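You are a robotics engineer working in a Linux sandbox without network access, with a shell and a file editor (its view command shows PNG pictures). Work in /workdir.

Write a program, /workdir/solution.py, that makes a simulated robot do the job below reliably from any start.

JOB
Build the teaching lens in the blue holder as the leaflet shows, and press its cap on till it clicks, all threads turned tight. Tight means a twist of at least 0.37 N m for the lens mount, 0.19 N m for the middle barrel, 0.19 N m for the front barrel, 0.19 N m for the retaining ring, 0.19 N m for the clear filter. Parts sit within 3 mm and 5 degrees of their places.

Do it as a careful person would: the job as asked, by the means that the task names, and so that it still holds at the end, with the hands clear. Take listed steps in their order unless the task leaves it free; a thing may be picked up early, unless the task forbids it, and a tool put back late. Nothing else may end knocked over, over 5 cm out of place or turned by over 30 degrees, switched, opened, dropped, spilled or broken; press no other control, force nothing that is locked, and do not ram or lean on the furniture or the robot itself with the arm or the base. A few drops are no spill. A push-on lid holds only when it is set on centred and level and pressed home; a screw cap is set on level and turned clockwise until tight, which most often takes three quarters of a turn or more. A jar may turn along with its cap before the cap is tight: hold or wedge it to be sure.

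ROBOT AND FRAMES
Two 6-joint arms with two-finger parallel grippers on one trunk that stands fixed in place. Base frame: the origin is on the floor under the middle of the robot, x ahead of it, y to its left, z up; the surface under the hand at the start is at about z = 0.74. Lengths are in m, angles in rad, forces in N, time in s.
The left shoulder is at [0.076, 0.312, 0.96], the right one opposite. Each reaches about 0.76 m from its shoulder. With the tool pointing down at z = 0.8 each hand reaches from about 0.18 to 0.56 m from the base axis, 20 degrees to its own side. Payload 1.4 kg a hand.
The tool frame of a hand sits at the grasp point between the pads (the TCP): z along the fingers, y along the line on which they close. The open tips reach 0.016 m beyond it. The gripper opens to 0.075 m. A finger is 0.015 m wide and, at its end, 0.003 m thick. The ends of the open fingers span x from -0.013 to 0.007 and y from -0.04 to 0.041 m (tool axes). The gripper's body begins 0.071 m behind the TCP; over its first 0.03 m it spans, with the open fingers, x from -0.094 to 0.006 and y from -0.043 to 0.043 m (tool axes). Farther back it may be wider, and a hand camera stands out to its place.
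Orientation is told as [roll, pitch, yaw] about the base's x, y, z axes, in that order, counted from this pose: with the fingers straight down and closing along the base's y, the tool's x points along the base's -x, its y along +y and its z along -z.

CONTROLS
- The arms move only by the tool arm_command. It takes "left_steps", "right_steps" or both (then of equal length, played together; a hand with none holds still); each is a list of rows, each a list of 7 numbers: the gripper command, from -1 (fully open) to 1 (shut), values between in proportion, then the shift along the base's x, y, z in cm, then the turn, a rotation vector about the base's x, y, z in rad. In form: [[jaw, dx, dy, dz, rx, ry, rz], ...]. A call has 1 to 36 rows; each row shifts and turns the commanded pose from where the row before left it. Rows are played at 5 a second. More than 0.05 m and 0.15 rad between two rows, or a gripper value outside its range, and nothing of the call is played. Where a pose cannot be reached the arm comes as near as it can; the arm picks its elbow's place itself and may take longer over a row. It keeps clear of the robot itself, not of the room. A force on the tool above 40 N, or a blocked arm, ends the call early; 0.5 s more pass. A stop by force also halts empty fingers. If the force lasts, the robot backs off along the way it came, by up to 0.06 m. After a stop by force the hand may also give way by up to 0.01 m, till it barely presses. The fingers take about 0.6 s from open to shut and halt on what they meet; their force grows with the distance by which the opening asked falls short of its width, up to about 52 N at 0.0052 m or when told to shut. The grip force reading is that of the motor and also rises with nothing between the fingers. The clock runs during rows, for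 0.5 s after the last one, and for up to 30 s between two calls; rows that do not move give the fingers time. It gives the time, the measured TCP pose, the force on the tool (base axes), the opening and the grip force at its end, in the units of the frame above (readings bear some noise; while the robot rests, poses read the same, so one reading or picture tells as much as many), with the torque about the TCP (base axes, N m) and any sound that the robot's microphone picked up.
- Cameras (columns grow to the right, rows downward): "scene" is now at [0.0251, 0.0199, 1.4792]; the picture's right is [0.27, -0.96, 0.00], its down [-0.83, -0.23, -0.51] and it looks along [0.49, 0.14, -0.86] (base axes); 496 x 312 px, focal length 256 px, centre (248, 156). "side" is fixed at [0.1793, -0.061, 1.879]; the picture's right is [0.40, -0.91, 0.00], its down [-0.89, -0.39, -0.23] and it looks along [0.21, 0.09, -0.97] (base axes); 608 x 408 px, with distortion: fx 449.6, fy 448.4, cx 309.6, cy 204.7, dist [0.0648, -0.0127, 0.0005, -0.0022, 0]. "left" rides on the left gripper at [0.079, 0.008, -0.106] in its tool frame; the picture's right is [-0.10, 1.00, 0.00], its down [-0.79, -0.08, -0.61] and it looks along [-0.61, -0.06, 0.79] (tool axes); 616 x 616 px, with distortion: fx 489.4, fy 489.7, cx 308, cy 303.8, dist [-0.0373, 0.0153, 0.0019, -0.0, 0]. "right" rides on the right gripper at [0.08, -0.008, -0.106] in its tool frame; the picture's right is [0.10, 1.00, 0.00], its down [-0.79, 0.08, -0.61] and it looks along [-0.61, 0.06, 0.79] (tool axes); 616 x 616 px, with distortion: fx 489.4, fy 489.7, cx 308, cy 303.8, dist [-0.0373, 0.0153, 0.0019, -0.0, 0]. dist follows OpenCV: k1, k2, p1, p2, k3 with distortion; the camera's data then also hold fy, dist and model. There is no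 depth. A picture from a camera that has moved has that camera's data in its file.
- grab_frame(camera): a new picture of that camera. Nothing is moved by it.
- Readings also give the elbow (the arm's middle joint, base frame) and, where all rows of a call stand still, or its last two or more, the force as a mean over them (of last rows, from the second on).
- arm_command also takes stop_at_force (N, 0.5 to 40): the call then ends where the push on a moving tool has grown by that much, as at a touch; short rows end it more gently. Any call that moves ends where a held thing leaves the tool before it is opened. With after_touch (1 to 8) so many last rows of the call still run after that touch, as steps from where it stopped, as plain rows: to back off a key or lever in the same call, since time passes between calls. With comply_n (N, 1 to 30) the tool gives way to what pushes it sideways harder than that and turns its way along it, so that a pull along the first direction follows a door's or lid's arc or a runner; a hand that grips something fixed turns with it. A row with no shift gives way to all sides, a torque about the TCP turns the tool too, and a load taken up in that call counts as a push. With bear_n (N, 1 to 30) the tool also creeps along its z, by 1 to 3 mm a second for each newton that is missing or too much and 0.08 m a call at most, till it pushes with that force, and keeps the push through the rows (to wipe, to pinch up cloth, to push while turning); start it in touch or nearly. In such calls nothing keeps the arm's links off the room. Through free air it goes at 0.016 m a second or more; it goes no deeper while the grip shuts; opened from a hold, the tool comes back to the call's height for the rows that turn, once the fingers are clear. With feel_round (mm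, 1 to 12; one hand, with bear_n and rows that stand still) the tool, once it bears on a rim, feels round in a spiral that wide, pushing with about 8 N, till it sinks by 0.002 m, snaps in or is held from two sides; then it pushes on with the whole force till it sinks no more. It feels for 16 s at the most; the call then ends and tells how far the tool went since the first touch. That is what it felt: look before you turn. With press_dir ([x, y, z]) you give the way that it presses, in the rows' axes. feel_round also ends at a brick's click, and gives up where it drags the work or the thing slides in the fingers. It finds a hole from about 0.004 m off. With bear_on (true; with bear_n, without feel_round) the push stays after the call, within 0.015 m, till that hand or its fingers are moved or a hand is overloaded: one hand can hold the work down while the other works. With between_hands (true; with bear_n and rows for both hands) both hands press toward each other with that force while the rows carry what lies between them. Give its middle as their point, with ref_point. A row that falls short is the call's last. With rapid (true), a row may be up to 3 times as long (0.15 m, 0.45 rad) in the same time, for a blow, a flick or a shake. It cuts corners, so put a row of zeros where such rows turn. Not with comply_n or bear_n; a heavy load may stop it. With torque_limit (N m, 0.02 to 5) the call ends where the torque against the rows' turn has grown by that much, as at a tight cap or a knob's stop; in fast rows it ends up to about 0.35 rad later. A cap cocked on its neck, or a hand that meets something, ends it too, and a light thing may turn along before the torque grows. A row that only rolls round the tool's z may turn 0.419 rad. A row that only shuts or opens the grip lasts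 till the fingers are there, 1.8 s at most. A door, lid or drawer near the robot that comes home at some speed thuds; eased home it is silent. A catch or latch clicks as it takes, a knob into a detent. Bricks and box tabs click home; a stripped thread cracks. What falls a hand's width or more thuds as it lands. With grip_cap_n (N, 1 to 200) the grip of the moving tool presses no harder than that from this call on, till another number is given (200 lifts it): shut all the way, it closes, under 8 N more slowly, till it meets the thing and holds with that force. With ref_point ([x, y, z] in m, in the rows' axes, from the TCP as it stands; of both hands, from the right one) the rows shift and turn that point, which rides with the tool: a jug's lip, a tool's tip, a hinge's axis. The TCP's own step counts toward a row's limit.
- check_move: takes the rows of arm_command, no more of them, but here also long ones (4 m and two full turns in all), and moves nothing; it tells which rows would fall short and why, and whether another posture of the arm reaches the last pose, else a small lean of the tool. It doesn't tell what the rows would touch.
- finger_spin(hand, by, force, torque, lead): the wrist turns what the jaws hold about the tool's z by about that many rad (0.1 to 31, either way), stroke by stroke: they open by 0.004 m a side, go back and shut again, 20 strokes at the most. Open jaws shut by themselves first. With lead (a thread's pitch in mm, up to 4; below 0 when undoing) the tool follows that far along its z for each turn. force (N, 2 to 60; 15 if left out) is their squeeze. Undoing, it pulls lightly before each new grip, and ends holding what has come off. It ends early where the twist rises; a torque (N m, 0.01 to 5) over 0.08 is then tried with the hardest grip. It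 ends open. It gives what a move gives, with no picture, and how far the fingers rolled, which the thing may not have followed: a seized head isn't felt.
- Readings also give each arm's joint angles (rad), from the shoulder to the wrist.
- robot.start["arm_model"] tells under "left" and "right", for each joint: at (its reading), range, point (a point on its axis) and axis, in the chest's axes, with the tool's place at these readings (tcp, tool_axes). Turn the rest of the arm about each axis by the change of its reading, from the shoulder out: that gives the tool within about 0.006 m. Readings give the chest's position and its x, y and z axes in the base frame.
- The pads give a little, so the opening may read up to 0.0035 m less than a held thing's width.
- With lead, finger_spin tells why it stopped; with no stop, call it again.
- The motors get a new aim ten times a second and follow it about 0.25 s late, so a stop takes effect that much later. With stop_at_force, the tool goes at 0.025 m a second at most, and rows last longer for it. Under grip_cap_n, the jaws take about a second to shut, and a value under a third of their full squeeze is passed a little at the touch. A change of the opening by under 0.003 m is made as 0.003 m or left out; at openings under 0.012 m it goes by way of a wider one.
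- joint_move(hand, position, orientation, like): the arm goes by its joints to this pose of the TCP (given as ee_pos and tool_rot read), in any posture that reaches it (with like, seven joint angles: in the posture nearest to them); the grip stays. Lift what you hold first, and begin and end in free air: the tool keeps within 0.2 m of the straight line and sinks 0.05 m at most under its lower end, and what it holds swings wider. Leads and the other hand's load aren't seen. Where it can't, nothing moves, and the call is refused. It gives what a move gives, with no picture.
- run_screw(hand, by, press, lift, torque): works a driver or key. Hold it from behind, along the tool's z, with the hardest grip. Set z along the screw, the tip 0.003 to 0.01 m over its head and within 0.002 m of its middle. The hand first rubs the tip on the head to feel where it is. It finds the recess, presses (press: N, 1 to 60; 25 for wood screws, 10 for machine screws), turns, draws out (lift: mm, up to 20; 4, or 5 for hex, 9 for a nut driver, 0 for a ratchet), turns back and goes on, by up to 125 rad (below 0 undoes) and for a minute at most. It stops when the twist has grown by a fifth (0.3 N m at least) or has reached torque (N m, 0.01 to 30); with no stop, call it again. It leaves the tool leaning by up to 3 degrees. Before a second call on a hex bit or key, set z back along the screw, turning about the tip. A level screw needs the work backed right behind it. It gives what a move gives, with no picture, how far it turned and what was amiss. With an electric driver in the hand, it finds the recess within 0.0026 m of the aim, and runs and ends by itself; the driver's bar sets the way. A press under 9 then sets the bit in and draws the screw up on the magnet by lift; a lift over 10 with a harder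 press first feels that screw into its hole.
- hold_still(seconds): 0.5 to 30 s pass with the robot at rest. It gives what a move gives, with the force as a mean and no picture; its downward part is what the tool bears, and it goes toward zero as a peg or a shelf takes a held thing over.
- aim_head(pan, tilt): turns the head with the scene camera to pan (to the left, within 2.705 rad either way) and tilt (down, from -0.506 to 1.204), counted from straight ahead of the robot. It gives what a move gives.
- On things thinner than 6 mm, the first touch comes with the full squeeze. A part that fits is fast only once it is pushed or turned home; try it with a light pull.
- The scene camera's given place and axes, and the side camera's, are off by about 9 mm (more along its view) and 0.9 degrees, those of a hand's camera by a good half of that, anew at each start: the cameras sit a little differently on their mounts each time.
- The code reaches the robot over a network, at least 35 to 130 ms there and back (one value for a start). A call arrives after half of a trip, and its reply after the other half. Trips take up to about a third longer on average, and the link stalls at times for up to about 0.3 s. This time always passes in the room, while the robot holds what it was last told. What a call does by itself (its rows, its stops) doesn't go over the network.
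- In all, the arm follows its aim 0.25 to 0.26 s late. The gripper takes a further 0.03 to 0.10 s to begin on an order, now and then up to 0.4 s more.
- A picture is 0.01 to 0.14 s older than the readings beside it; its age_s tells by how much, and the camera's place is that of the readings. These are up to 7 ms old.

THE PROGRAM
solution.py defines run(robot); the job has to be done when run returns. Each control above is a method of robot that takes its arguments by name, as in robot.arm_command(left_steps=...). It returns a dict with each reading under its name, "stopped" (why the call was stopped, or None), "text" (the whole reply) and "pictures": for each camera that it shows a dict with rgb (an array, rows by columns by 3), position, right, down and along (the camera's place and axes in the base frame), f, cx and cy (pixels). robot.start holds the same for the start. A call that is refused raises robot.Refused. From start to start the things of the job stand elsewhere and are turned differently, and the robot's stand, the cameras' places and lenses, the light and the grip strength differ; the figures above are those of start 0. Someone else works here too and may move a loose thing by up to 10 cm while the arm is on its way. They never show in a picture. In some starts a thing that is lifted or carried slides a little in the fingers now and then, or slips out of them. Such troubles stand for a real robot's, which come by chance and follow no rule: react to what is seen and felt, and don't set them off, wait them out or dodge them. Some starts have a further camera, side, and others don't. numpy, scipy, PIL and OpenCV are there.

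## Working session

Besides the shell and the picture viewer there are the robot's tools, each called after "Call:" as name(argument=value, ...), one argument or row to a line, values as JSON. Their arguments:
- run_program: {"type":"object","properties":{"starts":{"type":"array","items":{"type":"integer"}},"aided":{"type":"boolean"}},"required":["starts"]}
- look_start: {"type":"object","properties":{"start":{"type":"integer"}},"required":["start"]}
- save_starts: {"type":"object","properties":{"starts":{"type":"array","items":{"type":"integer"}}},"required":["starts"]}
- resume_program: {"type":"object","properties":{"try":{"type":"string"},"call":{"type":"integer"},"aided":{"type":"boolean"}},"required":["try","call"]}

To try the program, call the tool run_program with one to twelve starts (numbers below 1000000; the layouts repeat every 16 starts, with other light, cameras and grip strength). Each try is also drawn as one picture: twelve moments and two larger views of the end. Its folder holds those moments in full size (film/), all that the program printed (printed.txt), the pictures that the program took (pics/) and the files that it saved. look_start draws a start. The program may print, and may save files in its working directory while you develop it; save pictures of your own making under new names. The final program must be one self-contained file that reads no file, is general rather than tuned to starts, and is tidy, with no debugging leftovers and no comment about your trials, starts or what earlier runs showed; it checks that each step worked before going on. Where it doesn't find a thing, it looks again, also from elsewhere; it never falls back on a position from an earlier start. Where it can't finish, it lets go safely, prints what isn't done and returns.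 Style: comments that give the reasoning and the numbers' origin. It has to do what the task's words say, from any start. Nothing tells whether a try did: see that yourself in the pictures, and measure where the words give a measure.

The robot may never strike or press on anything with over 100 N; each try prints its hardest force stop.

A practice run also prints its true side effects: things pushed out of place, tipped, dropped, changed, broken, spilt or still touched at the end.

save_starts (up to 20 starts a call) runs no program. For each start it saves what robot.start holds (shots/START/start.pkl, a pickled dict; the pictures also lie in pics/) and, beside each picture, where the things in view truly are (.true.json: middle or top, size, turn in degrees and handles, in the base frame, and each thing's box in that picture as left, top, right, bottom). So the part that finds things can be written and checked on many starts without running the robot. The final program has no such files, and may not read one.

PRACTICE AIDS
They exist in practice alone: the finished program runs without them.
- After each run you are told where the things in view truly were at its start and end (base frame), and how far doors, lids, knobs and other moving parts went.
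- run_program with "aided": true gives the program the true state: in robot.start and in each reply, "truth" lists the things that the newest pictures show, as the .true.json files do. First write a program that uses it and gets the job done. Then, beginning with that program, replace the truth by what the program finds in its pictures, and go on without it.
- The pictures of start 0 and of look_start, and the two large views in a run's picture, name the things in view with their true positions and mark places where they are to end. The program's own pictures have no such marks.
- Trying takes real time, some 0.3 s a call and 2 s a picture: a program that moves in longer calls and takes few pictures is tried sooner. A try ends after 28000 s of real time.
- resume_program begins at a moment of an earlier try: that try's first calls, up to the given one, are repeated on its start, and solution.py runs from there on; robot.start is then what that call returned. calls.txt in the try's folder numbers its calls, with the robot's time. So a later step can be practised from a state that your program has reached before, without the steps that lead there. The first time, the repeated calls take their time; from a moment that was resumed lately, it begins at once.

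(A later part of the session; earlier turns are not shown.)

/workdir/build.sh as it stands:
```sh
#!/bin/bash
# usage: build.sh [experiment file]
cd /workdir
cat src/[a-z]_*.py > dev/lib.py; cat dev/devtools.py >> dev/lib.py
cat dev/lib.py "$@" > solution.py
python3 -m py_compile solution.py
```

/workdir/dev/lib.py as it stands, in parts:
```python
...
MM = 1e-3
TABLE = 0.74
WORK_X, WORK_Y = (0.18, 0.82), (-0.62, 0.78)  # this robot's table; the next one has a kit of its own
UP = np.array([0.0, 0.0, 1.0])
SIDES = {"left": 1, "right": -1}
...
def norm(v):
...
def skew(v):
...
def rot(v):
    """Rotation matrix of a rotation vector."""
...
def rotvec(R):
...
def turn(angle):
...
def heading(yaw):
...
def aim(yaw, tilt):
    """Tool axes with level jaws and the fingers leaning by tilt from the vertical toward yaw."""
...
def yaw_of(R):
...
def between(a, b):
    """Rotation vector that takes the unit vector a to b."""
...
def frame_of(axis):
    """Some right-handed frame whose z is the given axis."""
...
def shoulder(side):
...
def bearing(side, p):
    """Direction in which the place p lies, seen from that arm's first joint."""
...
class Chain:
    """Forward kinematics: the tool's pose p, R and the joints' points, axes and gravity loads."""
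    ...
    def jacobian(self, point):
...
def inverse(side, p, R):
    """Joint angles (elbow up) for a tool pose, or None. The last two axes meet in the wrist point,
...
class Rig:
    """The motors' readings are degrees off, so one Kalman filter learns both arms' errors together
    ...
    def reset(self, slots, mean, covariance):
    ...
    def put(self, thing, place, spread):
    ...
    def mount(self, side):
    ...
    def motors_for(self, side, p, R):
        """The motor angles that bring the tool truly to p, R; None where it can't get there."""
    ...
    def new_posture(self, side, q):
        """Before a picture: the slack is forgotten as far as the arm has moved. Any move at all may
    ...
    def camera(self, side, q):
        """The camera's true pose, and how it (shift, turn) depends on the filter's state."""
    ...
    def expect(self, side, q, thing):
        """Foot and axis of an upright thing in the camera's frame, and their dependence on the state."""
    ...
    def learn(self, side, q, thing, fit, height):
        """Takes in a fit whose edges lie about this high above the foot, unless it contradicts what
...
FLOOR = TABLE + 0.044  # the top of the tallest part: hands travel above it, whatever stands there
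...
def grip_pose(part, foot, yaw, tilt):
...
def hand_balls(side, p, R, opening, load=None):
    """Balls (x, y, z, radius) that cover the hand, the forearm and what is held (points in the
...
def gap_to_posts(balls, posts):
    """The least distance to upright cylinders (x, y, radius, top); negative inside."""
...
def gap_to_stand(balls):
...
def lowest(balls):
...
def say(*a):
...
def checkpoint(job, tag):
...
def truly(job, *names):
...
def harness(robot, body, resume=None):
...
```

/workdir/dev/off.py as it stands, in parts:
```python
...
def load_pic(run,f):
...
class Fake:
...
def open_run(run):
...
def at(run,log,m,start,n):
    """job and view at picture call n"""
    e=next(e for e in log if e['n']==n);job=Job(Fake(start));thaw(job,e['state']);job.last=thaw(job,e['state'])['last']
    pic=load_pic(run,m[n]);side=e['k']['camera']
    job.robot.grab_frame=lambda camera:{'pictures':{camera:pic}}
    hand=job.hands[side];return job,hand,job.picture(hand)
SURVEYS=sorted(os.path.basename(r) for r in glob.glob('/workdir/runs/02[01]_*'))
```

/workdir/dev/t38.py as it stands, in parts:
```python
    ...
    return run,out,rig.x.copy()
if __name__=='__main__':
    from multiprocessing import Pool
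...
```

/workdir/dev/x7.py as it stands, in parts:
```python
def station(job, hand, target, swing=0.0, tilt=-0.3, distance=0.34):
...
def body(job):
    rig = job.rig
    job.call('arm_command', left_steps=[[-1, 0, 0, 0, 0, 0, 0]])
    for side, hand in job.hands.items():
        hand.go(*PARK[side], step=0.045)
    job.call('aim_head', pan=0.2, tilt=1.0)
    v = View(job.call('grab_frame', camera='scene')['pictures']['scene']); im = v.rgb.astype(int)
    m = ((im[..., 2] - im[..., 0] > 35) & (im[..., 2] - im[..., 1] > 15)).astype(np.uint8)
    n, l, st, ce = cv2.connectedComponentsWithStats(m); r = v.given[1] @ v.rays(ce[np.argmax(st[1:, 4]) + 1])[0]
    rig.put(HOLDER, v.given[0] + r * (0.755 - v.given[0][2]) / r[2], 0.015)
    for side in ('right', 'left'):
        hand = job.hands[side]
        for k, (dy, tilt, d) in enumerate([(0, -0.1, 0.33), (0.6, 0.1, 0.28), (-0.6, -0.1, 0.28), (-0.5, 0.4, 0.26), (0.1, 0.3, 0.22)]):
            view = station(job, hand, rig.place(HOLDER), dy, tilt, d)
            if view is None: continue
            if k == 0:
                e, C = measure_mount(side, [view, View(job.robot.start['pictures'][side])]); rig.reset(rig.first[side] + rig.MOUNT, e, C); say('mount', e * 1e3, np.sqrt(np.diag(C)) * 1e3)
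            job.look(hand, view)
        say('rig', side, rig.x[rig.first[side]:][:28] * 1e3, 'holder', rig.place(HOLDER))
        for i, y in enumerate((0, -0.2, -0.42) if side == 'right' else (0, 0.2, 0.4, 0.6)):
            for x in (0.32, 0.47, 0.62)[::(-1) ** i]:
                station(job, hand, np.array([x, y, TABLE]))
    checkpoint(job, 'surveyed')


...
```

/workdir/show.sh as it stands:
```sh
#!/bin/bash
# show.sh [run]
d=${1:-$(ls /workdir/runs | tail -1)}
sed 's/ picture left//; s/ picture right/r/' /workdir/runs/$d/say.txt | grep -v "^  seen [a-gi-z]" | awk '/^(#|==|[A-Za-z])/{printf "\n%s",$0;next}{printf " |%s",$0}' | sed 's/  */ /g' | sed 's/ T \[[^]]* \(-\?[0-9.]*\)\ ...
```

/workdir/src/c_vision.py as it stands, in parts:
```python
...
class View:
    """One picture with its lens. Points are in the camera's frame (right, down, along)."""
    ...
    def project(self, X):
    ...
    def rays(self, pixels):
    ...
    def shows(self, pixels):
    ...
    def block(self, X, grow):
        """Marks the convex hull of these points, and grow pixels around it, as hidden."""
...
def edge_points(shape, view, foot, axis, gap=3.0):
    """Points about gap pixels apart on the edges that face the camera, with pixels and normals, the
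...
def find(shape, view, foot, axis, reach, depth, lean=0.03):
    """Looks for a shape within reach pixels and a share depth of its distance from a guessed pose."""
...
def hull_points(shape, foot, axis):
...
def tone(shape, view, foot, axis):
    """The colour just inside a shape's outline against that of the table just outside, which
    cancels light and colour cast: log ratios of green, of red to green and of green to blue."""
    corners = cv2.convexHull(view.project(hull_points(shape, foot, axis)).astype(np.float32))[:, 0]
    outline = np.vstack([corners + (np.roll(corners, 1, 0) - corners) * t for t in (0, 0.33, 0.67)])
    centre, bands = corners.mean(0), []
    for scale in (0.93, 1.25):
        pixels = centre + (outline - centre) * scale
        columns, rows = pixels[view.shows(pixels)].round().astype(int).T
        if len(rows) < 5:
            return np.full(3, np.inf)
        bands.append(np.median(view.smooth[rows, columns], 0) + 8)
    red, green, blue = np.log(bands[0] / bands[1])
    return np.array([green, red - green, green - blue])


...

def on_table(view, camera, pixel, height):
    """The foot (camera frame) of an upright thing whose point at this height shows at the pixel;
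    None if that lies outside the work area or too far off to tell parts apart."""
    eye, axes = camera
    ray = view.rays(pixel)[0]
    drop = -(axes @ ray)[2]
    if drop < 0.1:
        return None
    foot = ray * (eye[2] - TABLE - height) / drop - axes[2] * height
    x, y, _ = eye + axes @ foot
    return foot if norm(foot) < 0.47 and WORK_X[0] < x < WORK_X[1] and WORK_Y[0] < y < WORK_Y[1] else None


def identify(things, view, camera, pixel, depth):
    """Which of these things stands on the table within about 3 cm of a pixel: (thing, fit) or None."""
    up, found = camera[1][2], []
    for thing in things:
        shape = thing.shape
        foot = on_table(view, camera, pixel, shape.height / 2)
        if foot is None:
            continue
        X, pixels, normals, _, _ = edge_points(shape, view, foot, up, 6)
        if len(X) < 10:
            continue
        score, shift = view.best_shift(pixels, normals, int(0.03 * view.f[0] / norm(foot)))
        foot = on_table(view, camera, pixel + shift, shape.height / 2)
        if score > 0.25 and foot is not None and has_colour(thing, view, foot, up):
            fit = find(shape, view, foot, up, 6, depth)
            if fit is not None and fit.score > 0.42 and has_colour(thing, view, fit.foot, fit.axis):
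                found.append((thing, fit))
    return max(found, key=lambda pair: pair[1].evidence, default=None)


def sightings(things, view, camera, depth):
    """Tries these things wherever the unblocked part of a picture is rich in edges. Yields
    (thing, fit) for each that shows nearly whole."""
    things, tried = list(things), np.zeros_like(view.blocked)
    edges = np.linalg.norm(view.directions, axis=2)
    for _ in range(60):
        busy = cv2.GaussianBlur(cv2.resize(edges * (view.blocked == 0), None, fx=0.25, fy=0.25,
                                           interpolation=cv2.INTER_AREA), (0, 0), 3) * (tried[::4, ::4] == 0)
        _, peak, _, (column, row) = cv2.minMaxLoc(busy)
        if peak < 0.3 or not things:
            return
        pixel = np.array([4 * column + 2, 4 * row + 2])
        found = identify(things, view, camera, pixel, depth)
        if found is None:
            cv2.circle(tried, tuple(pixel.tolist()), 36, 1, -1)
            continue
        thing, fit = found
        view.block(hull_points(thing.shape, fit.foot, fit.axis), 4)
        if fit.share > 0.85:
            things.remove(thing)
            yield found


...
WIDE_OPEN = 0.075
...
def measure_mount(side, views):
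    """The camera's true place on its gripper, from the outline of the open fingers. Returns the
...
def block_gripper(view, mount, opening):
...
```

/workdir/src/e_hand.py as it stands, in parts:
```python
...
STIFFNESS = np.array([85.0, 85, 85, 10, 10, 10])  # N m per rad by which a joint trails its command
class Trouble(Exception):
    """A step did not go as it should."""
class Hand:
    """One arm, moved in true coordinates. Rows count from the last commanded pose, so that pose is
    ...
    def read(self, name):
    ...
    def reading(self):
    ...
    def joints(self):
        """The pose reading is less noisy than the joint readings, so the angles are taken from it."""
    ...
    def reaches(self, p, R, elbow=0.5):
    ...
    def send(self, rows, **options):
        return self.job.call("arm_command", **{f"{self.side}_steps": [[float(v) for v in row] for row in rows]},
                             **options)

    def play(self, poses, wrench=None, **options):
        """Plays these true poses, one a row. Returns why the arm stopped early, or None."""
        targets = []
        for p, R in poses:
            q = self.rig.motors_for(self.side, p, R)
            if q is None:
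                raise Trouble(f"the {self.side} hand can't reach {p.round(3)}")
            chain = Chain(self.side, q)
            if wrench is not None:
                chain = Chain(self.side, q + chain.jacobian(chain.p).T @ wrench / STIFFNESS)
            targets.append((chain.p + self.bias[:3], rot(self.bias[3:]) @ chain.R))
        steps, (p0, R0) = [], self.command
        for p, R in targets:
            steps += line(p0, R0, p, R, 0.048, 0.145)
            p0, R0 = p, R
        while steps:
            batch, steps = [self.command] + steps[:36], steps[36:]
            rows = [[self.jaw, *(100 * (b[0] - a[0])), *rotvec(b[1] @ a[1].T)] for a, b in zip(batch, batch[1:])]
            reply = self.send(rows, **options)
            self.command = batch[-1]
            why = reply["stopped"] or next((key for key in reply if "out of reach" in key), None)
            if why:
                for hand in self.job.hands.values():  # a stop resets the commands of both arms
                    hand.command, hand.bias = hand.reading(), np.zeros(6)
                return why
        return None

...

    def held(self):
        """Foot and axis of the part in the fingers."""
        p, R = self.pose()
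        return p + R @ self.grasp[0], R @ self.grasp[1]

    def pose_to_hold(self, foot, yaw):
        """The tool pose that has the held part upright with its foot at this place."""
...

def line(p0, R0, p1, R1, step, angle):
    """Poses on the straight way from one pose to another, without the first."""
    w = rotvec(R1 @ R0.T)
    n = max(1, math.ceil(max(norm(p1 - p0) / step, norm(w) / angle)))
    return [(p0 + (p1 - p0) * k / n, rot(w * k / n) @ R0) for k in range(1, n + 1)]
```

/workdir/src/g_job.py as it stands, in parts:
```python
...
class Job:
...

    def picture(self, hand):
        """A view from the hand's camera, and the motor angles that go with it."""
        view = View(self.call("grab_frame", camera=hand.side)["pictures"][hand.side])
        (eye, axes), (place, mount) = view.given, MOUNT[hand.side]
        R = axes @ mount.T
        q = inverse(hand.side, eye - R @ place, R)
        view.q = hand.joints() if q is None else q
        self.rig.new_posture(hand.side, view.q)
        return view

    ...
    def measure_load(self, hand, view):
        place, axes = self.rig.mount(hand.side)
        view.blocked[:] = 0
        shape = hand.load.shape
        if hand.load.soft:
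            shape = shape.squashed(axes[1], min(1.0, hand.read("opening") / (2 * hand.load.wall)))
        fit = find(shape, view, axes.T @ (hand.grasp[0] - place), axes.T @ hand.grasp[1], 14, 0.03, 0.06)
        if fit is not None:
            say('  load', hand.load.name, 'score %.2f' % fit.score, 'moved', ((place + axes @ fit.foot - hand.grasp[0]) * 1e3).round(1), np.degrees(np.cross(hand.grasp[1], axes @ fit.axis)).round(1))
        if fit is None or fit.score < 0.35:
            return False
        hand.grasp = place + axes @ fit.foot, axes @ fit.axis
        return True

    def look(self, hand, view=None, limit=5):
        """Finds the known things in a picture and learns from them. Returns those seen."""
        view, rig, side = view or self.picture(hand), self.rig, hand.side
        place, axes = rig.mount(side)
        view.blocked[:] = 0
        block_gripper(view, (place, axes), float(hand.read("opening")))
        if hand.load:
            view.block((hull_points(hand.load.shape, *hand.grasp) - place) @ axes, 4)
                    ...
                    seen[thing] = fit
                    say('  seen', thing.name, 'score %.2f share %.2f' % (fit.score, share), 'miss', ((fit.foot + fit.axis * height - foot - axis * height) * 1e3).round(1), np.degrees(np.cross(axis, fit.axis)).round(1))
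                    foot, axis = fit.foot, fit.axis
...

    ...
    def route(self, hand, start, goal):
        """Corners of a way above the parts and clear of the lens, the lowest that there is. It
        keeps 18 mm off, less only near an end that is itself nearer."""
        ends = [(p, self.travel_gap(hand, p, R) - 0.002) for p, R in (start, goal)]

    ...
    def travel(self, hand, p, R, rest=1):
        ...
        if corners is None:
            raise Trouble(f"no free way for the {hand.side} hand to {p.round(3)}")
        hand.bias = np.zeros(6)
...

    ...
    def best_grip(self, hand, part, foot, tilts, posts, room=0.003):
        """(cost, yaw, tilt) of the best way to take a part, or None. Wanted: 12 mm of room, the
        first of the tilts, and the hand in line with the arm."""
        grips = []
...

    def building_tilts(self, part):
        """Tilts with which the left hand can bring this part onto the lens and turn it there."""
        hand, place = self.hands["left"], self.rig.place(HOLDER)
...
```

```bash
cd /workdir/dev; python3 - <<'EOF'
import pickle,glob,collections
c=collections.Counter();ex={}
for f in glob.glob('/workdir/runs/0[01]*/log.pkl'):
    try: log=pickle.load(open(f,'rb'))
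    except Exception as e: continue
    for e in log:
        if not isinstance(e,dict) or 'r' not in e: continue
        for k,v in e['r'].items():
            c[k]+=1
            if k=='stopped' and v: ex[v[:40]]=v
            if 'left_' not in k and 'right_' not in k and k not in('truth','arm_model','stopped'): ex[k]=v
print({k:v for k,v in c.items()})
for k,v in ex.items(): print(k,':',str(v)[:200])
EOF
W=260 ../show.sh 018_start14 | grep -n "" | sed -n '/hover clear filter/,$p' | head -24
```

```text
{'stopped': 1695, 'clock': 1333, 'left_ee_pos': 1333, 'left_tool_rot': 1333, 'left_force': 1333, 'left_mean force': 435, 'left_ft_torque': 1333, 'left_opening': 1333, 'left_finger_force': 1333, 'left_joint angles': 1333, 'left_elbow': 1333, 'right_ee_pos': 1333, 'right_tool_rot': 1333, 'right_force': 1333, 'right_mean force': 435, 'right_ft_torque': 1333, 'right_opening': 1333, 'right_finger_force': 1333, 'right_joint angles': 1333, 'right_elbow': 1333, "left joints allow a turn about the tool's z of": 1242, 'chest position': 1333, 'chest axes': 1333, 'head pan, tilt': 1333, 'truth': 1695, 'taken': 362, "right joints allow a turn about the tool's z of": 87, 'stopped in row 16 (left hand)': 1, 'stopped in row 2 (left hand)': 2, 'stops so far': 288, 'stopped in row 4 (left hand)': 1, 'left hand out of reach, approached as far as the arm can': 2, 'stopped in row 3 (left hand)': 1, 'heard': 1, 'stopped in row 6 (left hand)': 1, 'stopped in row 24 (left hand)': 1, 'stopped in row 12 (left hand)': 1, 'stopped in row 13 (left hand)': 1}
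clock : 581.9
left joints allow a turn about the tool's z of : [1.92, -2.094]
chest position : [0.0002, -0.0001, 0.96]
chest axes : [[1.0, 0.0, 0.0], [0.0, 1.0, 0.0], [0.0, 0.0, 1.0]]
head pan, tilt : [0.201, 1.002]
taken : 
right joints allow a turn about the tool's z of : [2.443, -1.745]
stopped in row 16 (left hand): the torqu : stopped in row 16 (left hand): the torque grew by the amount asked; the commanded pose is now the measured one
stopped in row 16 (left hand) : the torque grew by the amount asked; the commanded pose is now the measured one
stopped in row 2 (left hand): the torque : stopped in row 2 (left hand): the torque grew by the amount asked; the commanded pose is now the measured one
stopped in row 2 (left hand) : the arm was blocked; the commanded pose is now the measured one
stopped in row 4 (left hand): the force  : stopped in row 4 (left hand): the force on the tool passed its limit at 40 N (the readings are from after the stop); the commanded pose is now the measured one
stops so far : 1
stopped in row 4 (left hand) : the force on the tool passed its limit at 40 N (the readings are from after the stop); the commanded pose is now the measured one
left hand out of reach, approached as far as the arm can : row 1 (row 1: joint 6 at its end (1 is at the shoulder); short by 0.007 m and 0.122 rad)
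stopped in row 3 (left hand): the torque : stopped in row 3 (left hand): the torque grew by the amount asked; the commanded pose is now the measured one
stopped in row 3 (left hand) : the torque grew by the amount asked; the commanded pose is now the measured one
heard : thud, thud
stopped in row 2 (left hand): the arm wa : stopped in row 2 (left hand): the arm was blocked; the commanded pose is now the measured one
stopped in row 6 (left hand): the torque : stopped in row 6 (left hand): the torque grew by the amount asked; the commanded pose is now the measured one
stopped in row 6 (left hand) : the torque grew by the amount asked; the commanded pose is now the measured one
stopped in row 24 (left hand): the torqu : stopped in row 24 (left hand): the torque grew by the amount asked; the commanded pose is now the measured one
stopped in row 24 (left hand) : the torque grew by the amount asked; the commanded pose is now the measured one
stopped in row 12 (left hand): the torqu : stopped in row 12 (left hand): the torque grew by the amount asked; the commanded pose is now the measured one
stopped in row 12 (left hand) : the torque grew by the amount asked; the commanded pose is now the measured one
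stopped in row 13 (left hand): the torqu : stopped in row 13 (left hand): the torque grew by the amount asked; the commanded pose is now the measured one
stopped in row 13 (left hand) : the torque grew by the amount asked; the commanded pose is now the measured one
279:== CHECKPOINT 741 hover clear filter | sink foot [ 1. 0.1 146.9] [0.3 0.1]
280:#742 l 2 p [0.5185 0.1388 0.9052] yaw 0.26 F [-0.2, 0.5, -0.5] Tz 0.04 op 0.0544 55.3 | sink foot [ 2. -0.4 145. ] [0.1 0. ]
281:#743 l 2 p [0.5163 0.1394 0.9009] yaw 0.26 F [1.1, -0.1, 0.3] Tz -0.02 op 0.0544 55.3 | sink foot [ -0.4 -0.3 140.1] [0.5 0.1]
282:#744 l 2 p [0.5165 0.1393 0.8987] yaw 0.26 F [0.4, -0.6, 2.0] Tz 0.02 op 0.0544 55.2 | sink foot [ 0. -0.2 138.2] [0.5 0.2]
283:#745 l 2 p [0.5165 0.1393 0.8987] yaw 0.26 F [0.5, -1.5, 4.2] Tz -0.01 op 0.0544 54.9 | sink foot [ 0. -0.2 138.1] [0.4 0.1]
284:#746 l 2 p [0.5159 0.1388 0.8978] yaw 0.26 F [0.4, -0.2, 3.6] Tz -0.02 op 0.0544 54.9 | sink foot [ -0.4 -0.5 138. ] [0.3 0.2]
285:#747 l 2 p [0.5165 0.1392 0.8983] yaw 0.27 F [0.0, 0.0, 3.7] Tz -0.05 op 0.0544 54.6 | sink foot [ -0.3 -0.3 138. ] [0.5 0. ]
286:#748 l 2 p [0.5162 0.1387 0.8986] yaw 0.26 F [0.1, -1.0, 5.5] Tz -0.03 op 0.0544 55.1 | sink foot [ -0.7 -0.1 137.5] [0.3 0.1]
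287:#749 | load clear filter score 0.73 moved [-0. 0. 0.] [ 0.1 -0.2 -0. ] | seen holder score 0.76 share 0.45 miss [ 0.2 -0.3 0.1] [-0. -0. -0.] | TRUTH clear filter [0.52, 0.14, 0.885] foot [0.879, 0.89] yaw -28.0 tilt 0 | held est [0.5194 0.14 0.8778] rel [ -0.
288:== CHECKPOINT 749 in clear filter
289:swing -1.2000000000000002 1.2000000000000002 tilt 0.415596783374629
290:#750 l 19 p [0.5198 0.1437 0.899 ] yaw -1.54 F [-1.1, 0.3, 3.6] Tz 0.07 op 0.0544 55.1 {'torque_limit': 0.4} | turn 1.81 foot [ -0.5 0.6 138. ] [ 0. -0.6]
291:#751 | TRUTH clear filter [0.52, 0.14, 0.884] foot [0.879, 0.89] yaw -132.0 tilt 0
292:#752 l 2 p [0.5191 0.143 0.8992] yaw -1.55 F [-0.8, -0.2, -2.5] Tz 0.04 op 0.0544 55.1 
293:#753 l 1 p [0.5192 0.1429 0.899 ] yaw -1.55 F [0.37, 0.01, -0.25] Tz 0.0 op 0.0685 0.0 
294:#754 l 18 p [0.516 0.1363 0.9021] yaw 0.85 F [-0.3, 0.0, -1.0] Tz -0.02 op 0.0685 0.0 
295:#755 l 2 p [0.517 0.1373 0.8997] yaw 0.86 F [-3.7, 4.3, -1.1] Tz -0.01 op 0.0685 0.0 
296:#756 l 1 p [0.5183 0.1382 0.8999] yaw 0.87 F [0.6, -0.37, 1.21] Tz 0.0 op 0.0548 54.5 
297:#757 l 25 p [0.5194 0.1431 0.8993] yaw -1.55 F [-3.0, -0.1, -0.2] Tz 0.03 op 0.0548 54.6 {'torque_limit': 0.4} | turn 4.22 foot [ -0.6 0. 139.6] [-0.1 -0.1]
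298:#758 | TRUTH clear filter [0.52, 0.14, 0.884] foot [0.879, 0.89] yaw 89.0 tilt 0
299:#759 l 2 p [0.5195 0.1423 0.899 ] yaw -1.56 F [-1.8, -0.9, 0.5] Tz 0.04 op 0.0548 54.6 
300:#760 l 1 p [0.5198 0.1432 0.9 ] yaw -1.56 F [-0.72, 0.24, -0.15] Tz -0.01 op 0.0689 0.0 
301:#761 l 18 p [0.5177 0.1374 0.9007] yaw 0.85 F [-3.9, 2.5, -1.5] Tz -0.03 op 0.0689 0.1 
302:#762 l 1 p [0.5176 0.1374 0.9003] yaw 0.85 F [0.28, 0.13, 0.86] Tz -0.05 op 0.0546 55.1 
```

```bash
cd /workdir; mkdir -p old; mv src/g_job.py old/; cp -r src old/src1
cat > src/g_bench.py <<'EOF'
# ----------------------------------------------------------------------------------------------
# Looking
# ----------------------------------------------------------------------------------------------

class Bench:
    """What is known of the table, and the looking that keeps it up to date."""

    def __init__(self, robot):
        self.robot, self.last = robot, robot.start
        self.rig = Rig()
        self.hands = {side: Hand(self, side) for side in SIDES}
        self.loose = {}  # the parts whose place on the table is known, with the score of the last fit
        self.built = []
        self.stack = HOLDER.shape
        self.heard = ""

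    def call(self, name, **arguments):
        reply = getattr(self.robot, name)(**arguments)
        self.heard += str(reply.get("heard", ""))
        if "clock" in reply:
            self.last = reply
        return reply

    def picture(self, hand):
        """A view from the hand at rest. Its pose is taken from the same readings that steer the
        arm, since the place given with the picture differs from them by a millimetre."""
        view = View(self.call("grab_frame", camera=hand.side)["pictures"][hand.side])
        view.q = hand.joints()
        self.rig.new_posture(hand.side, view.q)
        return view

    def shape_of(self, thing):
        return self.stack if thing is HOLDER else thing.shape

    def block_hand(self, hand, view):
        place, axes = self.rig.mount(hand.side)
        view.blocked[:] = 0
        block_gripper(view, (place, axes), float(hand.read("opening")))
        if hand.load:
            view.block((hull_points(hand.load.shape, *hand.grasp) - place) @ axes, 4)

    def measure_load(self, hand, view):
        """Finds the part between the fingers, farther afield if it has slid."""
        part, (place, axes) = hand.load, self.rig.mount(hand.side)
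        opening, shape = float(hand.read("opening")), part.shape
        if part.soft:
            shape = shape.squashed(axes[1], min(1.0, opening / (2 * part.wall)))
        view.blocked[:] = 0
        foot, axis = axes.T @ (hand.grasp[0] - place), axes.T @ hand.grasp[1]
        fits = [find(shape, view, foot, axis, 14, 0.03, 0.06)]
        if fits[0] is None or fits[0].score < 0.5:
            fits += [find(shape, view, foot, rot(axes[1] * swing) @ axis, 50, 0.1, 0.1) for swing in (-0.15, 0, 0.15)]
        fit = max(filter(None, fits), key=lambda fit: fit.score, default=None)
        say('  load', part.name, fit and ('score %.2f' % fit.score, len(fits), ((place + axes @ fit.foot - hand.grasp[0]) * 1e3).round(1).tolist(), np.degrees(np.cross(hand.grasp[1], axes @ fit.axis)).round(1).tolist()))  # DEV
        if fit is None or fit.score < 0.35 or opening < 1.2 * part.wall:
            raise Trouble(f"the {part.name} is not in the fingers")
        hand.grasp = place + axes @ fit.foot, axes @ fit.axis

    def take_in(self, hand, view, thing, fit):
        X = edge_points(self.shape_of(thing), view, fit.foot, fit.axis)[0]
        return len(X) > 0 and self.rig.learn(hand.side, view.q, thing, fit, float(np.mean((X - fit.foot) @ fit.axis)))

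    def look(self, hand, view=None, seen=(), only=None):
        """Finds the known things where they are expected, nearest first since they hide one
        another, and learns from them. Returns their fits, with those already seen."""
        view, seen, rig = view or self.picture(hand), dict(seen), self.rig
        self.block_hand(hand, view)
        eye = rig.camera(hand.side, view.q)[0]
        for thing in only or sorted([HOLDER, *self.loose], key=lambda thing: norm(rig.place(thing) - eye)):
            shape = self.shape_of(thing)
            foot, axis, G = rig.expect(hand.side, view.q, thing)
            if foot[2] < 0.03 or norm(foot) > 0.45:
                continue
            X, _, _, _, share = edge_points(shape, view, foot, axis)
            if thing not in seen and len(X) > 30 and share > (0.2 if thing is HOLDER and self.built else 0.55):
                middle = X.mean(0)
                F = frame_of(middle / norm(middle))
                A = F.T @ np.hstack([np.eye(3), -skew(middle - foot) @ frame_of(axis)[:, :2]]) @ G
                doubt = 3 * np.sqrt(np.diag(A @ rig.C @ A.T)) / norm(middle)
                reach = int(np.clip(max(doubt[:2]) * view.f[0], 7, 100))
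                fit = find(shape, view, foot, axis, reach, min(doubt[2], 0.1))
                if (fit is not None and fit.score > 0.4
                        and (reach < 20 or thing is HOLDER or has_colour(thing, view, fit.foot, fit.axis))
                        and self.take_in(hand, view, thing, fit)):
                    seen[thing] = fit
                elif share > 0.9 and thing in self.loose:
                    self.loose[thing] = 0.0
                if thing is HOLDER or thing not in seen: say('  seen' if thing in seen else '  MISS', thing.name, fit and ('score %.2f share %.2f' % (fit.score, share), ((fit.foot + fit.axis * ((middle - foot) @ axis) - foot - axis * ((middle - foot) @ axis)) * 1e3).round(1).tolist()))  # DEV
            if thing in seen:
                foot, axis = seen[thing].foot, seen[thing].axis
                if thing in self.loose:
                    self.loose[thing] = max(self.loose[thing], seen[thing].score)
            view.block(hull_points(shape, foot, axis), 3)
        return seen

    def scan(self, hand, view=None):
        """Like look, but first tells the parts in the picture by shape and colour alone, so that
        new, moved and mistaken ones are put right. A doubtful fit, as on the leaflet's drawings,
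        does not unseat a better one."""
        view, seen, rig = view or self.picture(hand), {}, self.rig
        self.block_hand(hand, view)
        view.block(hull_points(self.stack, *rig.expect(hand.side, view.q, HOLDER)[:2]), 4)
        eye, axes, _ = rig.camera(hand.side, view.q)
        wanted = [part for part in KIT if part not in self.built and part is not hand.load]
        for part, fit in list(sightings(wanted, view, (eye, axes), 0.03)):
            view.blocked[:] = 0
            if part in self.loose and self.take_in(hand, view, part, fit):
                seen[part] = fit
            elif fit.score > min(self.loose.get(part, 0.0), 0.6):
                foot = eye + axes @ fit.foot
                beside = [other for other in self.loose if other is not part and norm(
                    (rig.place(other) - foot)[:2]) < 0.7 * (other.shape.radius + part.shape.radius)]
                if fit.score < min(0.6, max([self.loose[other] for other in beside], default=0.0)):
                    continue
                for other in beside:
                    del self.loose[other]
                say('  NEW', part.name, '%.2f' % fit.score, foot.round(3), 'was', self.loose.get(part), [o.name for o in beside] or '')  # DEV
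                rig.put(part, foot, 0.02)
                self.loose[part] = fit.score
                if self.take_in(hand, view, part, fit):
                    seen[part] = fit
        return self.look(hand, view, seen)

    def height_on_lens(self, hand, view, part):
        """How high the part's foot is, and how much it leans, if it shows on the lens's axis."""
        self.block_hand(hand, view)
        base, up, _ = self.rig.expect(hand.side, view.q, HOLDER)
        fits = []
        for z in np.arange(part.seat, max(self.stack.height, part.seat) + 0.005, 0.004):
            shape = Shape(np.vstack([part.shape.rings, self.stack.rings - np.array([0, 0, z, z]) / MM]), part.shape.edges)
            shape.radius, shape.height = part.shape.radius, part.shape.height
            fits.append(find(shape, view, base + up * z, up, 10, 0.0))
        fit = max(filter(None, fits), key=lambda fit: fit.evidence, default=None)
        if fit is None:
            return None
        # A picture tells directions better than distances: cut the ray to the part's top with the axis.
        top = fit.foot + fit.axis * part.shape.height
        A = np.column_stack([up, -top / norm(top)])
        solution = np.linalg.lstsq(A, -base, rcond=None)[0]
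        aside, lean = norm(A @ solution + base), norm(between(up, fit.axis))
        say('  on lens', part.name, 'score %.2f z %.1f aside %.1f lean %.1f depth %.1f' % (fit.score, (solution[0] - part.shape.height) * 1e3, aside * 1e3, math.degrees(lean), (norm(top) - solution[1]) * 1e3))  # DEV
        return (solution[0] - part.shape.height, lean) if fit.score > 0.4 and aside < 0.004 else None


EOF
cat > src/h_planner.py <<'EOF'
# ----------------------------------------------------------------------------------------------
# Planning ways and grips
# ----------------------------------------------------------------------------------------------

PARK = {side: (np.array([0.24, 0.52 * s, 0.96]), aim(0.6 * s, 0)) for side, s in SIDES.items()}
RELAY_TILTS = np.arange(0.35, 1.2, 0.08)


def lens_height(part):
    """The height of the lens when it is this part's turn."""
    return max([HOLDER.shape.height] + [p.seat + p.shape.height for p in KIT[:KIT.index(part)]])


def jaw_gap(part):
    return min(WIDE_OPEN, 2 * part.wall + 0.013)


def clear_height(side, p, R):
    """How far a gripping pose has to rise for the hand and its part to be above all parts."""
    return FLOOR + 0.014 - min(TABLE, lowest(hand_balls(side, p, R, WIDE_OPEN)))


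class Planner(Bench):
    def posts(self, without=(), top=0.0):
        """What stands on the table, as upright cylinders; the lens at least as tall as top."""
        x, y, _ = self.rig.place(HOLDER)
        posts = [(x, y, 0.044, TABLE + 0.024), (x, y, 0.03, TABLE + max(top, self.stack.height))]
        posts += [(x, y + d, 0.016, TABLE + 0.009) for d in (-0.055, 0.055)]  # the holder's two tabs
        return posts + [(*self.rig.place(part)[:2], part.shape.radius, TABLE + part.shape.height)
                        for part in self.loose if part not in without]

    def travel_gap(self, hand, p, R):
        load = hull_points(hand.load.shape, *hand.grasp)[::2] if hand.load else None
        balls = hand_balls(hand.side, p, R, 2 * hand.load.wall if hand.load else WIDE_OPEN, load)
        return min(gap_to_posts(balls, self.posts()[1:2]), gap_to_stand(balls), lowest(balls) - FLOOR + 0.006)

    def route(self, hand, start, goal):
        """Corners of a way above the parts and clear of the lens, the lowest that there is. It
        keeps 18 mm off, less only near an end that is itself nearer."""
        ends = [(p, self.travel_gap(hand, p, R) - 0.002) for p, R in (start, goal)]

        def raised(p, R, z, back):
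            p = np.r_[p[:2], max(p[2], z)] - heading(bearing(hand.side, p)) * back
            for _ in range(20):
                if hand.reaches(p, R):
                    break
                p = p - heading(bearing(hand.side, p)) * 0.005
            return p, R

        def free(corners):
            for a, b in zip([start] + corners, corners):
                for p, R in line(*a, *b, 0.012, 0.1):
                    need = min([0.018] + [gap + 0.2 * norm(p - end) for end, gap in ends])
                    if self.travel_gap(hand, p, R) < need or not hand.reaches(p, R, 0.36):
                        return False
            return True

        if free([goal]):
            return [goal]
        for back in (0, 0.08, 0.16):
            for z in np.arange(max(0.82, min(start[0][2], goal[0][2])), 1.02, 0.02):
                for first, second in {(back, back), (back, 0), (0, back)}:
                    corners = [raised(*start, z, first), raised(*goal, z, second), goal]
                    if free(corners):
                        return corners
        return None

    def travel(self, hand, p, R):
        """Moves a hand through free air. Only one arm works at a time; the other waits aside."""
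        other = self.hands["left" if hand.side == "right" else "right"]
        if p is not PARK[hand.side][0] and norm(other.pose()[0] - PARK[other.side][0]) > 0.06:
            self.travel(other, *PARK[other.side])
        start = hand.pose()
        corners = self.route(hand, start, (p, R))
        if corners is None:
            raise Trouble(f"no free way for the {hand.side} hand to {p.round(3)}")
        hand.bias = np.zeros(6)
        poses = []
        for a, b in zip([start] + corners, corners):
            poses += line(*a, *b, 0.03, 0.12) + [b]  # a still row, so that the corner isn't cut
        hand.move(poses + [(p, R)])

    def viewpoint(self, hand, target, yaw, tilt, distance):
        """The tool pose from which the target shows in the free upper part of the picture."""
        R = aim(yaw, tilt)
        place, axes = self.rig.mount(hand.side)
        ray = axes @ [0, -0.33, 1]
        return target - R @ (place + ray / norm(ray) * distance), R

    def go_to_see(self, hand, target, swing=0.0, tilt=-0.3, distance=0.34):
        """Brings the camera to look at a place, as steeply as the arm allows. False if it can't."""
        hand.jaw = -1.0
        for tilt in np.arange(tilt, 0.75, 0.1):
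            pose = self.viewpoint(hand, target, bearing(hand.side, target) + swing, tilt, distance)
            if hand.reaches(*pose) and self.travel_gap(hand, *pose) > 0.03 and self.route(hand, hand.pose(), pose):
                self.travel(hand, *pose)
                return True
        return False

    def grip_gap(self, hand, part, foot, yaw, tilt, posts):
        """The room around the open hand on its way down to a part; negative if it's out of reach."""
        p, R = grip_pose(part, foot, yaw, tilt)
        if not (hand.reaches(p, R, 0.55) and hand.reaches(p + UP * clear_height(hand.side, p, R), R, 0.45)):
            return -1.0
        balls = hand_balls(hand.side, p, R, jaw_gap(part))
        # The arm is modelled more coarsely than the fingers, so stand and lens get a wider berth.
        return min(gap_to_stand(balls) - 0.005, lowest(balls[balls[:, 3] > 0]) - TABLE,
                   gap_to_posts(balls[balls[:, 3] > 0], posts[1:2]) - 0.005,
                   *(gap_to_posts(balls + [0, 0, z, 0], posts) for z in (0, 0.015)))

    def best_grip(self, hand, part, foot, tilts, posts, room=0.003):
        """(cost, yaw, tilt) of the best way to take a part, or None. Wanted: 12 mm of room, the
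        first of the tilts, and the hand in line with the arm."""
        grips = []
        for rank, tilt in enumerate(tilts):
            for swing in sorted(np.arange(-1.5, 1.51, 0.15), key=abs):
                cost = 0.2 * abs(swing) + 0.1 * rank
                if grips and cost >= min(grips)[0]:
                    break
                yaw = bearing(hand.side, foot) + swing
                gap = self.grip_gap(hand, part, foot, yaw, tilt, posts)
                if gap > room:
                    grips.append((cost + 100 * max(0.0, 0.012 - gap), yaw, tilt))
        return min(grips, default=None)

    def building_tilts(self, part):
        """Tilts with which the left hand can bring this part onto the lens and turn it there."""
        hand, place = self.hands["left"], self.rig.place(HOLDER)
        swing = 0.6 if part.fit == "thread" else 0
        for tilt in np.arange(0.42, 0.7, 0.04):
            if all(hand.reaches(*grip_pose(part, place + UP * (lens_height(part) + 0.015), bearing("left", place) + s,
                                           tilt), 0.65) for s in (-swing, swing)):
                break
        return [tilt, tilt + 0.05, tilt + 0.1]

    def relay_grips(self, part, posts, room=0.003):
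        """(cost, yaw, tilt, side) for each hand that can take the part at all, the best first."""
        foot = self.rig.place(part)
        grips = [(self.best_grip(hand, part, foot, RELAY_TILTS, posts, room), side) for side, hand in self.hands.items()]
        return sorted((*grip, side) for grip, side in grips if grip)

    def free_spot(self, hand, part, tilt):
        """A place and yaw where this hand can set the part down, such that the left one can take it
        up when its turn comes. It keeps to x < 0.56, well in front of the leaflet."""
        left, now, then = self.hands["left"], self.posts([part]), self.posts([part], lens_height(part))
        spots = []
        for x in np.arange(0.28, 0.56, 0.02):
            for y in np.arange(-0.2, 0.6, 0.02):
                spot = np.array([x, y, TABLE])
                room = gap_to_posts(np.array([[x, y, TABLE, part.shape.radius]]), now)
                far = max(norm((spot - shoulder(side))[:2]) for side in ("left", hand.side))
                if room > 0.018 and far < 0.55:
                    spots.append((norm(spot - self.rig.place(part)) * 0.5 + 2 * max(0.0, far - 0.47)
                                  + 6 * max(0.0, 0.05 - room), x, y))
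        tilts = self.building_tilts(part)[:1]
        for _, x, y in sorted(spots):
            spot = np.array([x, y, TABLE])
            down = self.best_grip(hand, part, spot, [tilt], now, 0.008)
            if down and self.best_grip(left, part, spot, tilts, then, 0.008):
                return spot, down[1]
        return None


EOF
cat > src/i_handler.py <<'EOF'
# ----------------------------------------------------------------------------------------------
# Finding, taking up and setting down the parts
# ----------------------------------------------------------------------------------------------

# Places to look at, each for the arm on its side. From 0.34 m a picture covers about 0.4 by 0.3 m.
STATIONS = [("left" if y > -0.1 else "right", np.array([x, y, TABLE]))
            for i, y in enumerate((0.2, 0.4, 0.6, 0.02, -0.18, -0.4)) for x in (0.32, 0.47, 0.62)[::(-1) ** (i + 1)]]
# Swing, tilt and distance of views of the holder that differ enough to tell the joints' errors apart.
CALIBRATION_VIEWS = [(0, -0.1, 0.33), (0.6, 0.1, 0.28), (-0.6, -0.1, 0.28), (-0.5, 0.4, 0.26), (0.1, 0.3, 0.22)]


class Handler(Planner):
    def blue_places(self):
        """Places of the blue patches in the work area as the head camera sees it, largest first."""
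        for pan in (0.2, -0.4, 0.7):
            self.call("aim_head", pan=pan, tilt=1.0)
            view = View(self.call("grab_frame", camera="scene")["pictures"]["scene"])
            red, green, blue = np.moveaxis(view.rgb.astype(int), 2, 0)
            _, _, stats, centres = cv2.connectedComponentsWithStats(((blue - red > 35) & (blue - green > 15)).astype(np.uint8))
            eye, axes = view.given
            for i in np.argsort(-stats[1:, cv2.CC_STAT_AREA])[:3] + 1:
                ray = axes @ view.rays(centres[i])[0]
                place = eye + ray * (TABLE + 0.015 - eye[2]) / ray[2]
                if in_work_area(place):
                    yield np.r_[place[:2], TABLE]

    def calibrate(self, hand):
        """Learns an arm's errors from views of the holder, which can't be mistaken for anything
        else. Returns how many of them showed it."""
        rig, count = self.rig, 0
        for swing, tilt, distance in CALIBRATION_VIEWS:
            if self.go_to_see(hand, rig.place(HOLDER), swing, tilt, distance):
                view = self.picture(hand)
                if not count:
                    rig.reset(rig.first[hand.side] + rig.MOUNT, *measure_mount(hand.side, [view]))
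                seen = self.look(hand, view, only=[HOLDER])
                if seen:
                    count += 1
                    self.look(hand, view, seen)
        return count

    def survey(self):
        """Finds the holder and all parts, and calibrates both arms on the way."""
        for side, hand in self.hands.items():
            hand.move(line(*hand.pose(), *PARK[side], 0.04, 0.12))
        for place in self.blue_places():
            self.rig.put(HOLDER, place, 0.015)
            if self.calibrate(self.hands["left"]) >= 3:
                break
            self.rig.__init__()
        else:
            raise Trouble("the holder was not found")
        for side, hand in self.hands.items():
            if side == "right":
                self.calibrate(hand)
            for target in [target for owner, target in STATIONS if owner == side]:
                if self.go_to_see(hand, target):
                    self.scan(hand)
        for part in KIT:
            if self.loose.get(part, 0.0) < 0.5:
                self.search(part)

    def search(self, part):
        """Looks for a part where it was last seen, then everywhere, then from other sides."""
        last, known = self.rig.place(part), in_work_area(self.rig.place(part))
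        say('search', part.name, last, self.loose.get(part))  # DEV
        self.loose.pop(part, None)
        places = [(min(SIDES, key=lambda side: norm(last - shoulder(side))), last)] * known
        places += sorted(STATIONS, key=lambda station: norm(station[1] - last))
        for swing, distance in ((0, 0.3), (0.6, 0.27), (-0.6, 0.27)):
            for side, target in places:
                if self.go_to_see(self.hands[side], target, swing, distance=distance):
                    self.scan(self.hands[side])
                if self.loose.get(part, 0.0) > (0.42 if swing else 0.5):
                    return
        if part not in self.loose:
            raise Trouble(f"the {part.name} was not found")

    def pick(self, hand, part, yaw, tilt):
        """Takes the part up. False if things turn out not to stand as the grip was planned for."""
        rig, planned = self.rig, self.rig.place(part)
        hand.jaw = jaw_command(jaw_gap(part))
        for distance in np.arange(0.16, 0.34, 0.01):
            p, R = self.viewpoint(hand, planned + UP * part.shape.height / 2, yaw, tilt, distance)
            if hand.reaches(p, R) and self.travel_gap(hand, p, R) > 0.016:
                break
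        else:
            p, R = grip_pose(part, planned, yaw, tilt)
            p = p + UP * clear_height(hand.side, p, R)
        self.travel(hand, p, R)
        if part not in self.scan(hand):
            self.search(part)
            return False
        if (norm(rig.place(part) - planned) > 0.006
                or self.grip_gap(hand, part, rig.place(part), yaw, tilt, self.posts([part])) < 0.0015):
            return False
        p, R = grip_pose(part, rig.place(part), yaw, tilt)
        above = p + UP * clear_height(hand.side, p, R)
        self.travel(hand, above, R)
        hand.go(p + UP * 0.004, R)
        if part not in self.look(hand):
            hand.go(above, R)
            return False
        hand.settle(*grip_pose(part, rig.place(part), yaw, tilt), within=0.0007)
        hand.grip(part, rig.place(part))
        del self.loose[part]
        p, R = hand.pose()
        hand.go(np.r_[p[:2], above[2]], R, step=0.02)
        self.measure_load(hand, self.picture(hand))
        return True

    def lower(self, hand, base, yaw, entry):
        """Lowers the held part along the vertical through base till it rests; returns the height of
        its foot. Above the height entry, where it is still free, its drift is steered against. A
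        push of a few newtons tells resting on something from the joints' sticking."""
        least, stalls = 1.0, 0
        for step in range(50):
            miss = hand.held()[0] - base
            say('    foot', (miss * 1e3).round(1))  # DEV
            stalls = stalls + 1 if miss[2] > least - 0.0007 else 0
            if stalls == 4:
                break
            least = min(least, miss[2])
            if step and not stalls and miss[2] > entry - 0.002:
                hand.bias[:2] -= 0.6 * miss[:2]
            hand.bias[2] = 0
            pose = hand.pose_to_hold(base + UP * (miss[2] - (0.002 if stalls else 0.004)), yaw)
            hand.move([pose] * 2, push=stalls and 1 + 0.7 * stalls)
        return miss[2]

    def set_down(self, hand, spot, yaw):
        part = hand.load
        p, R = hand.pose_to_hold(spot, yaw)
        rise = clear_height(hand.side, p, R)
        self.travel(hand, p + UP * rise, R)
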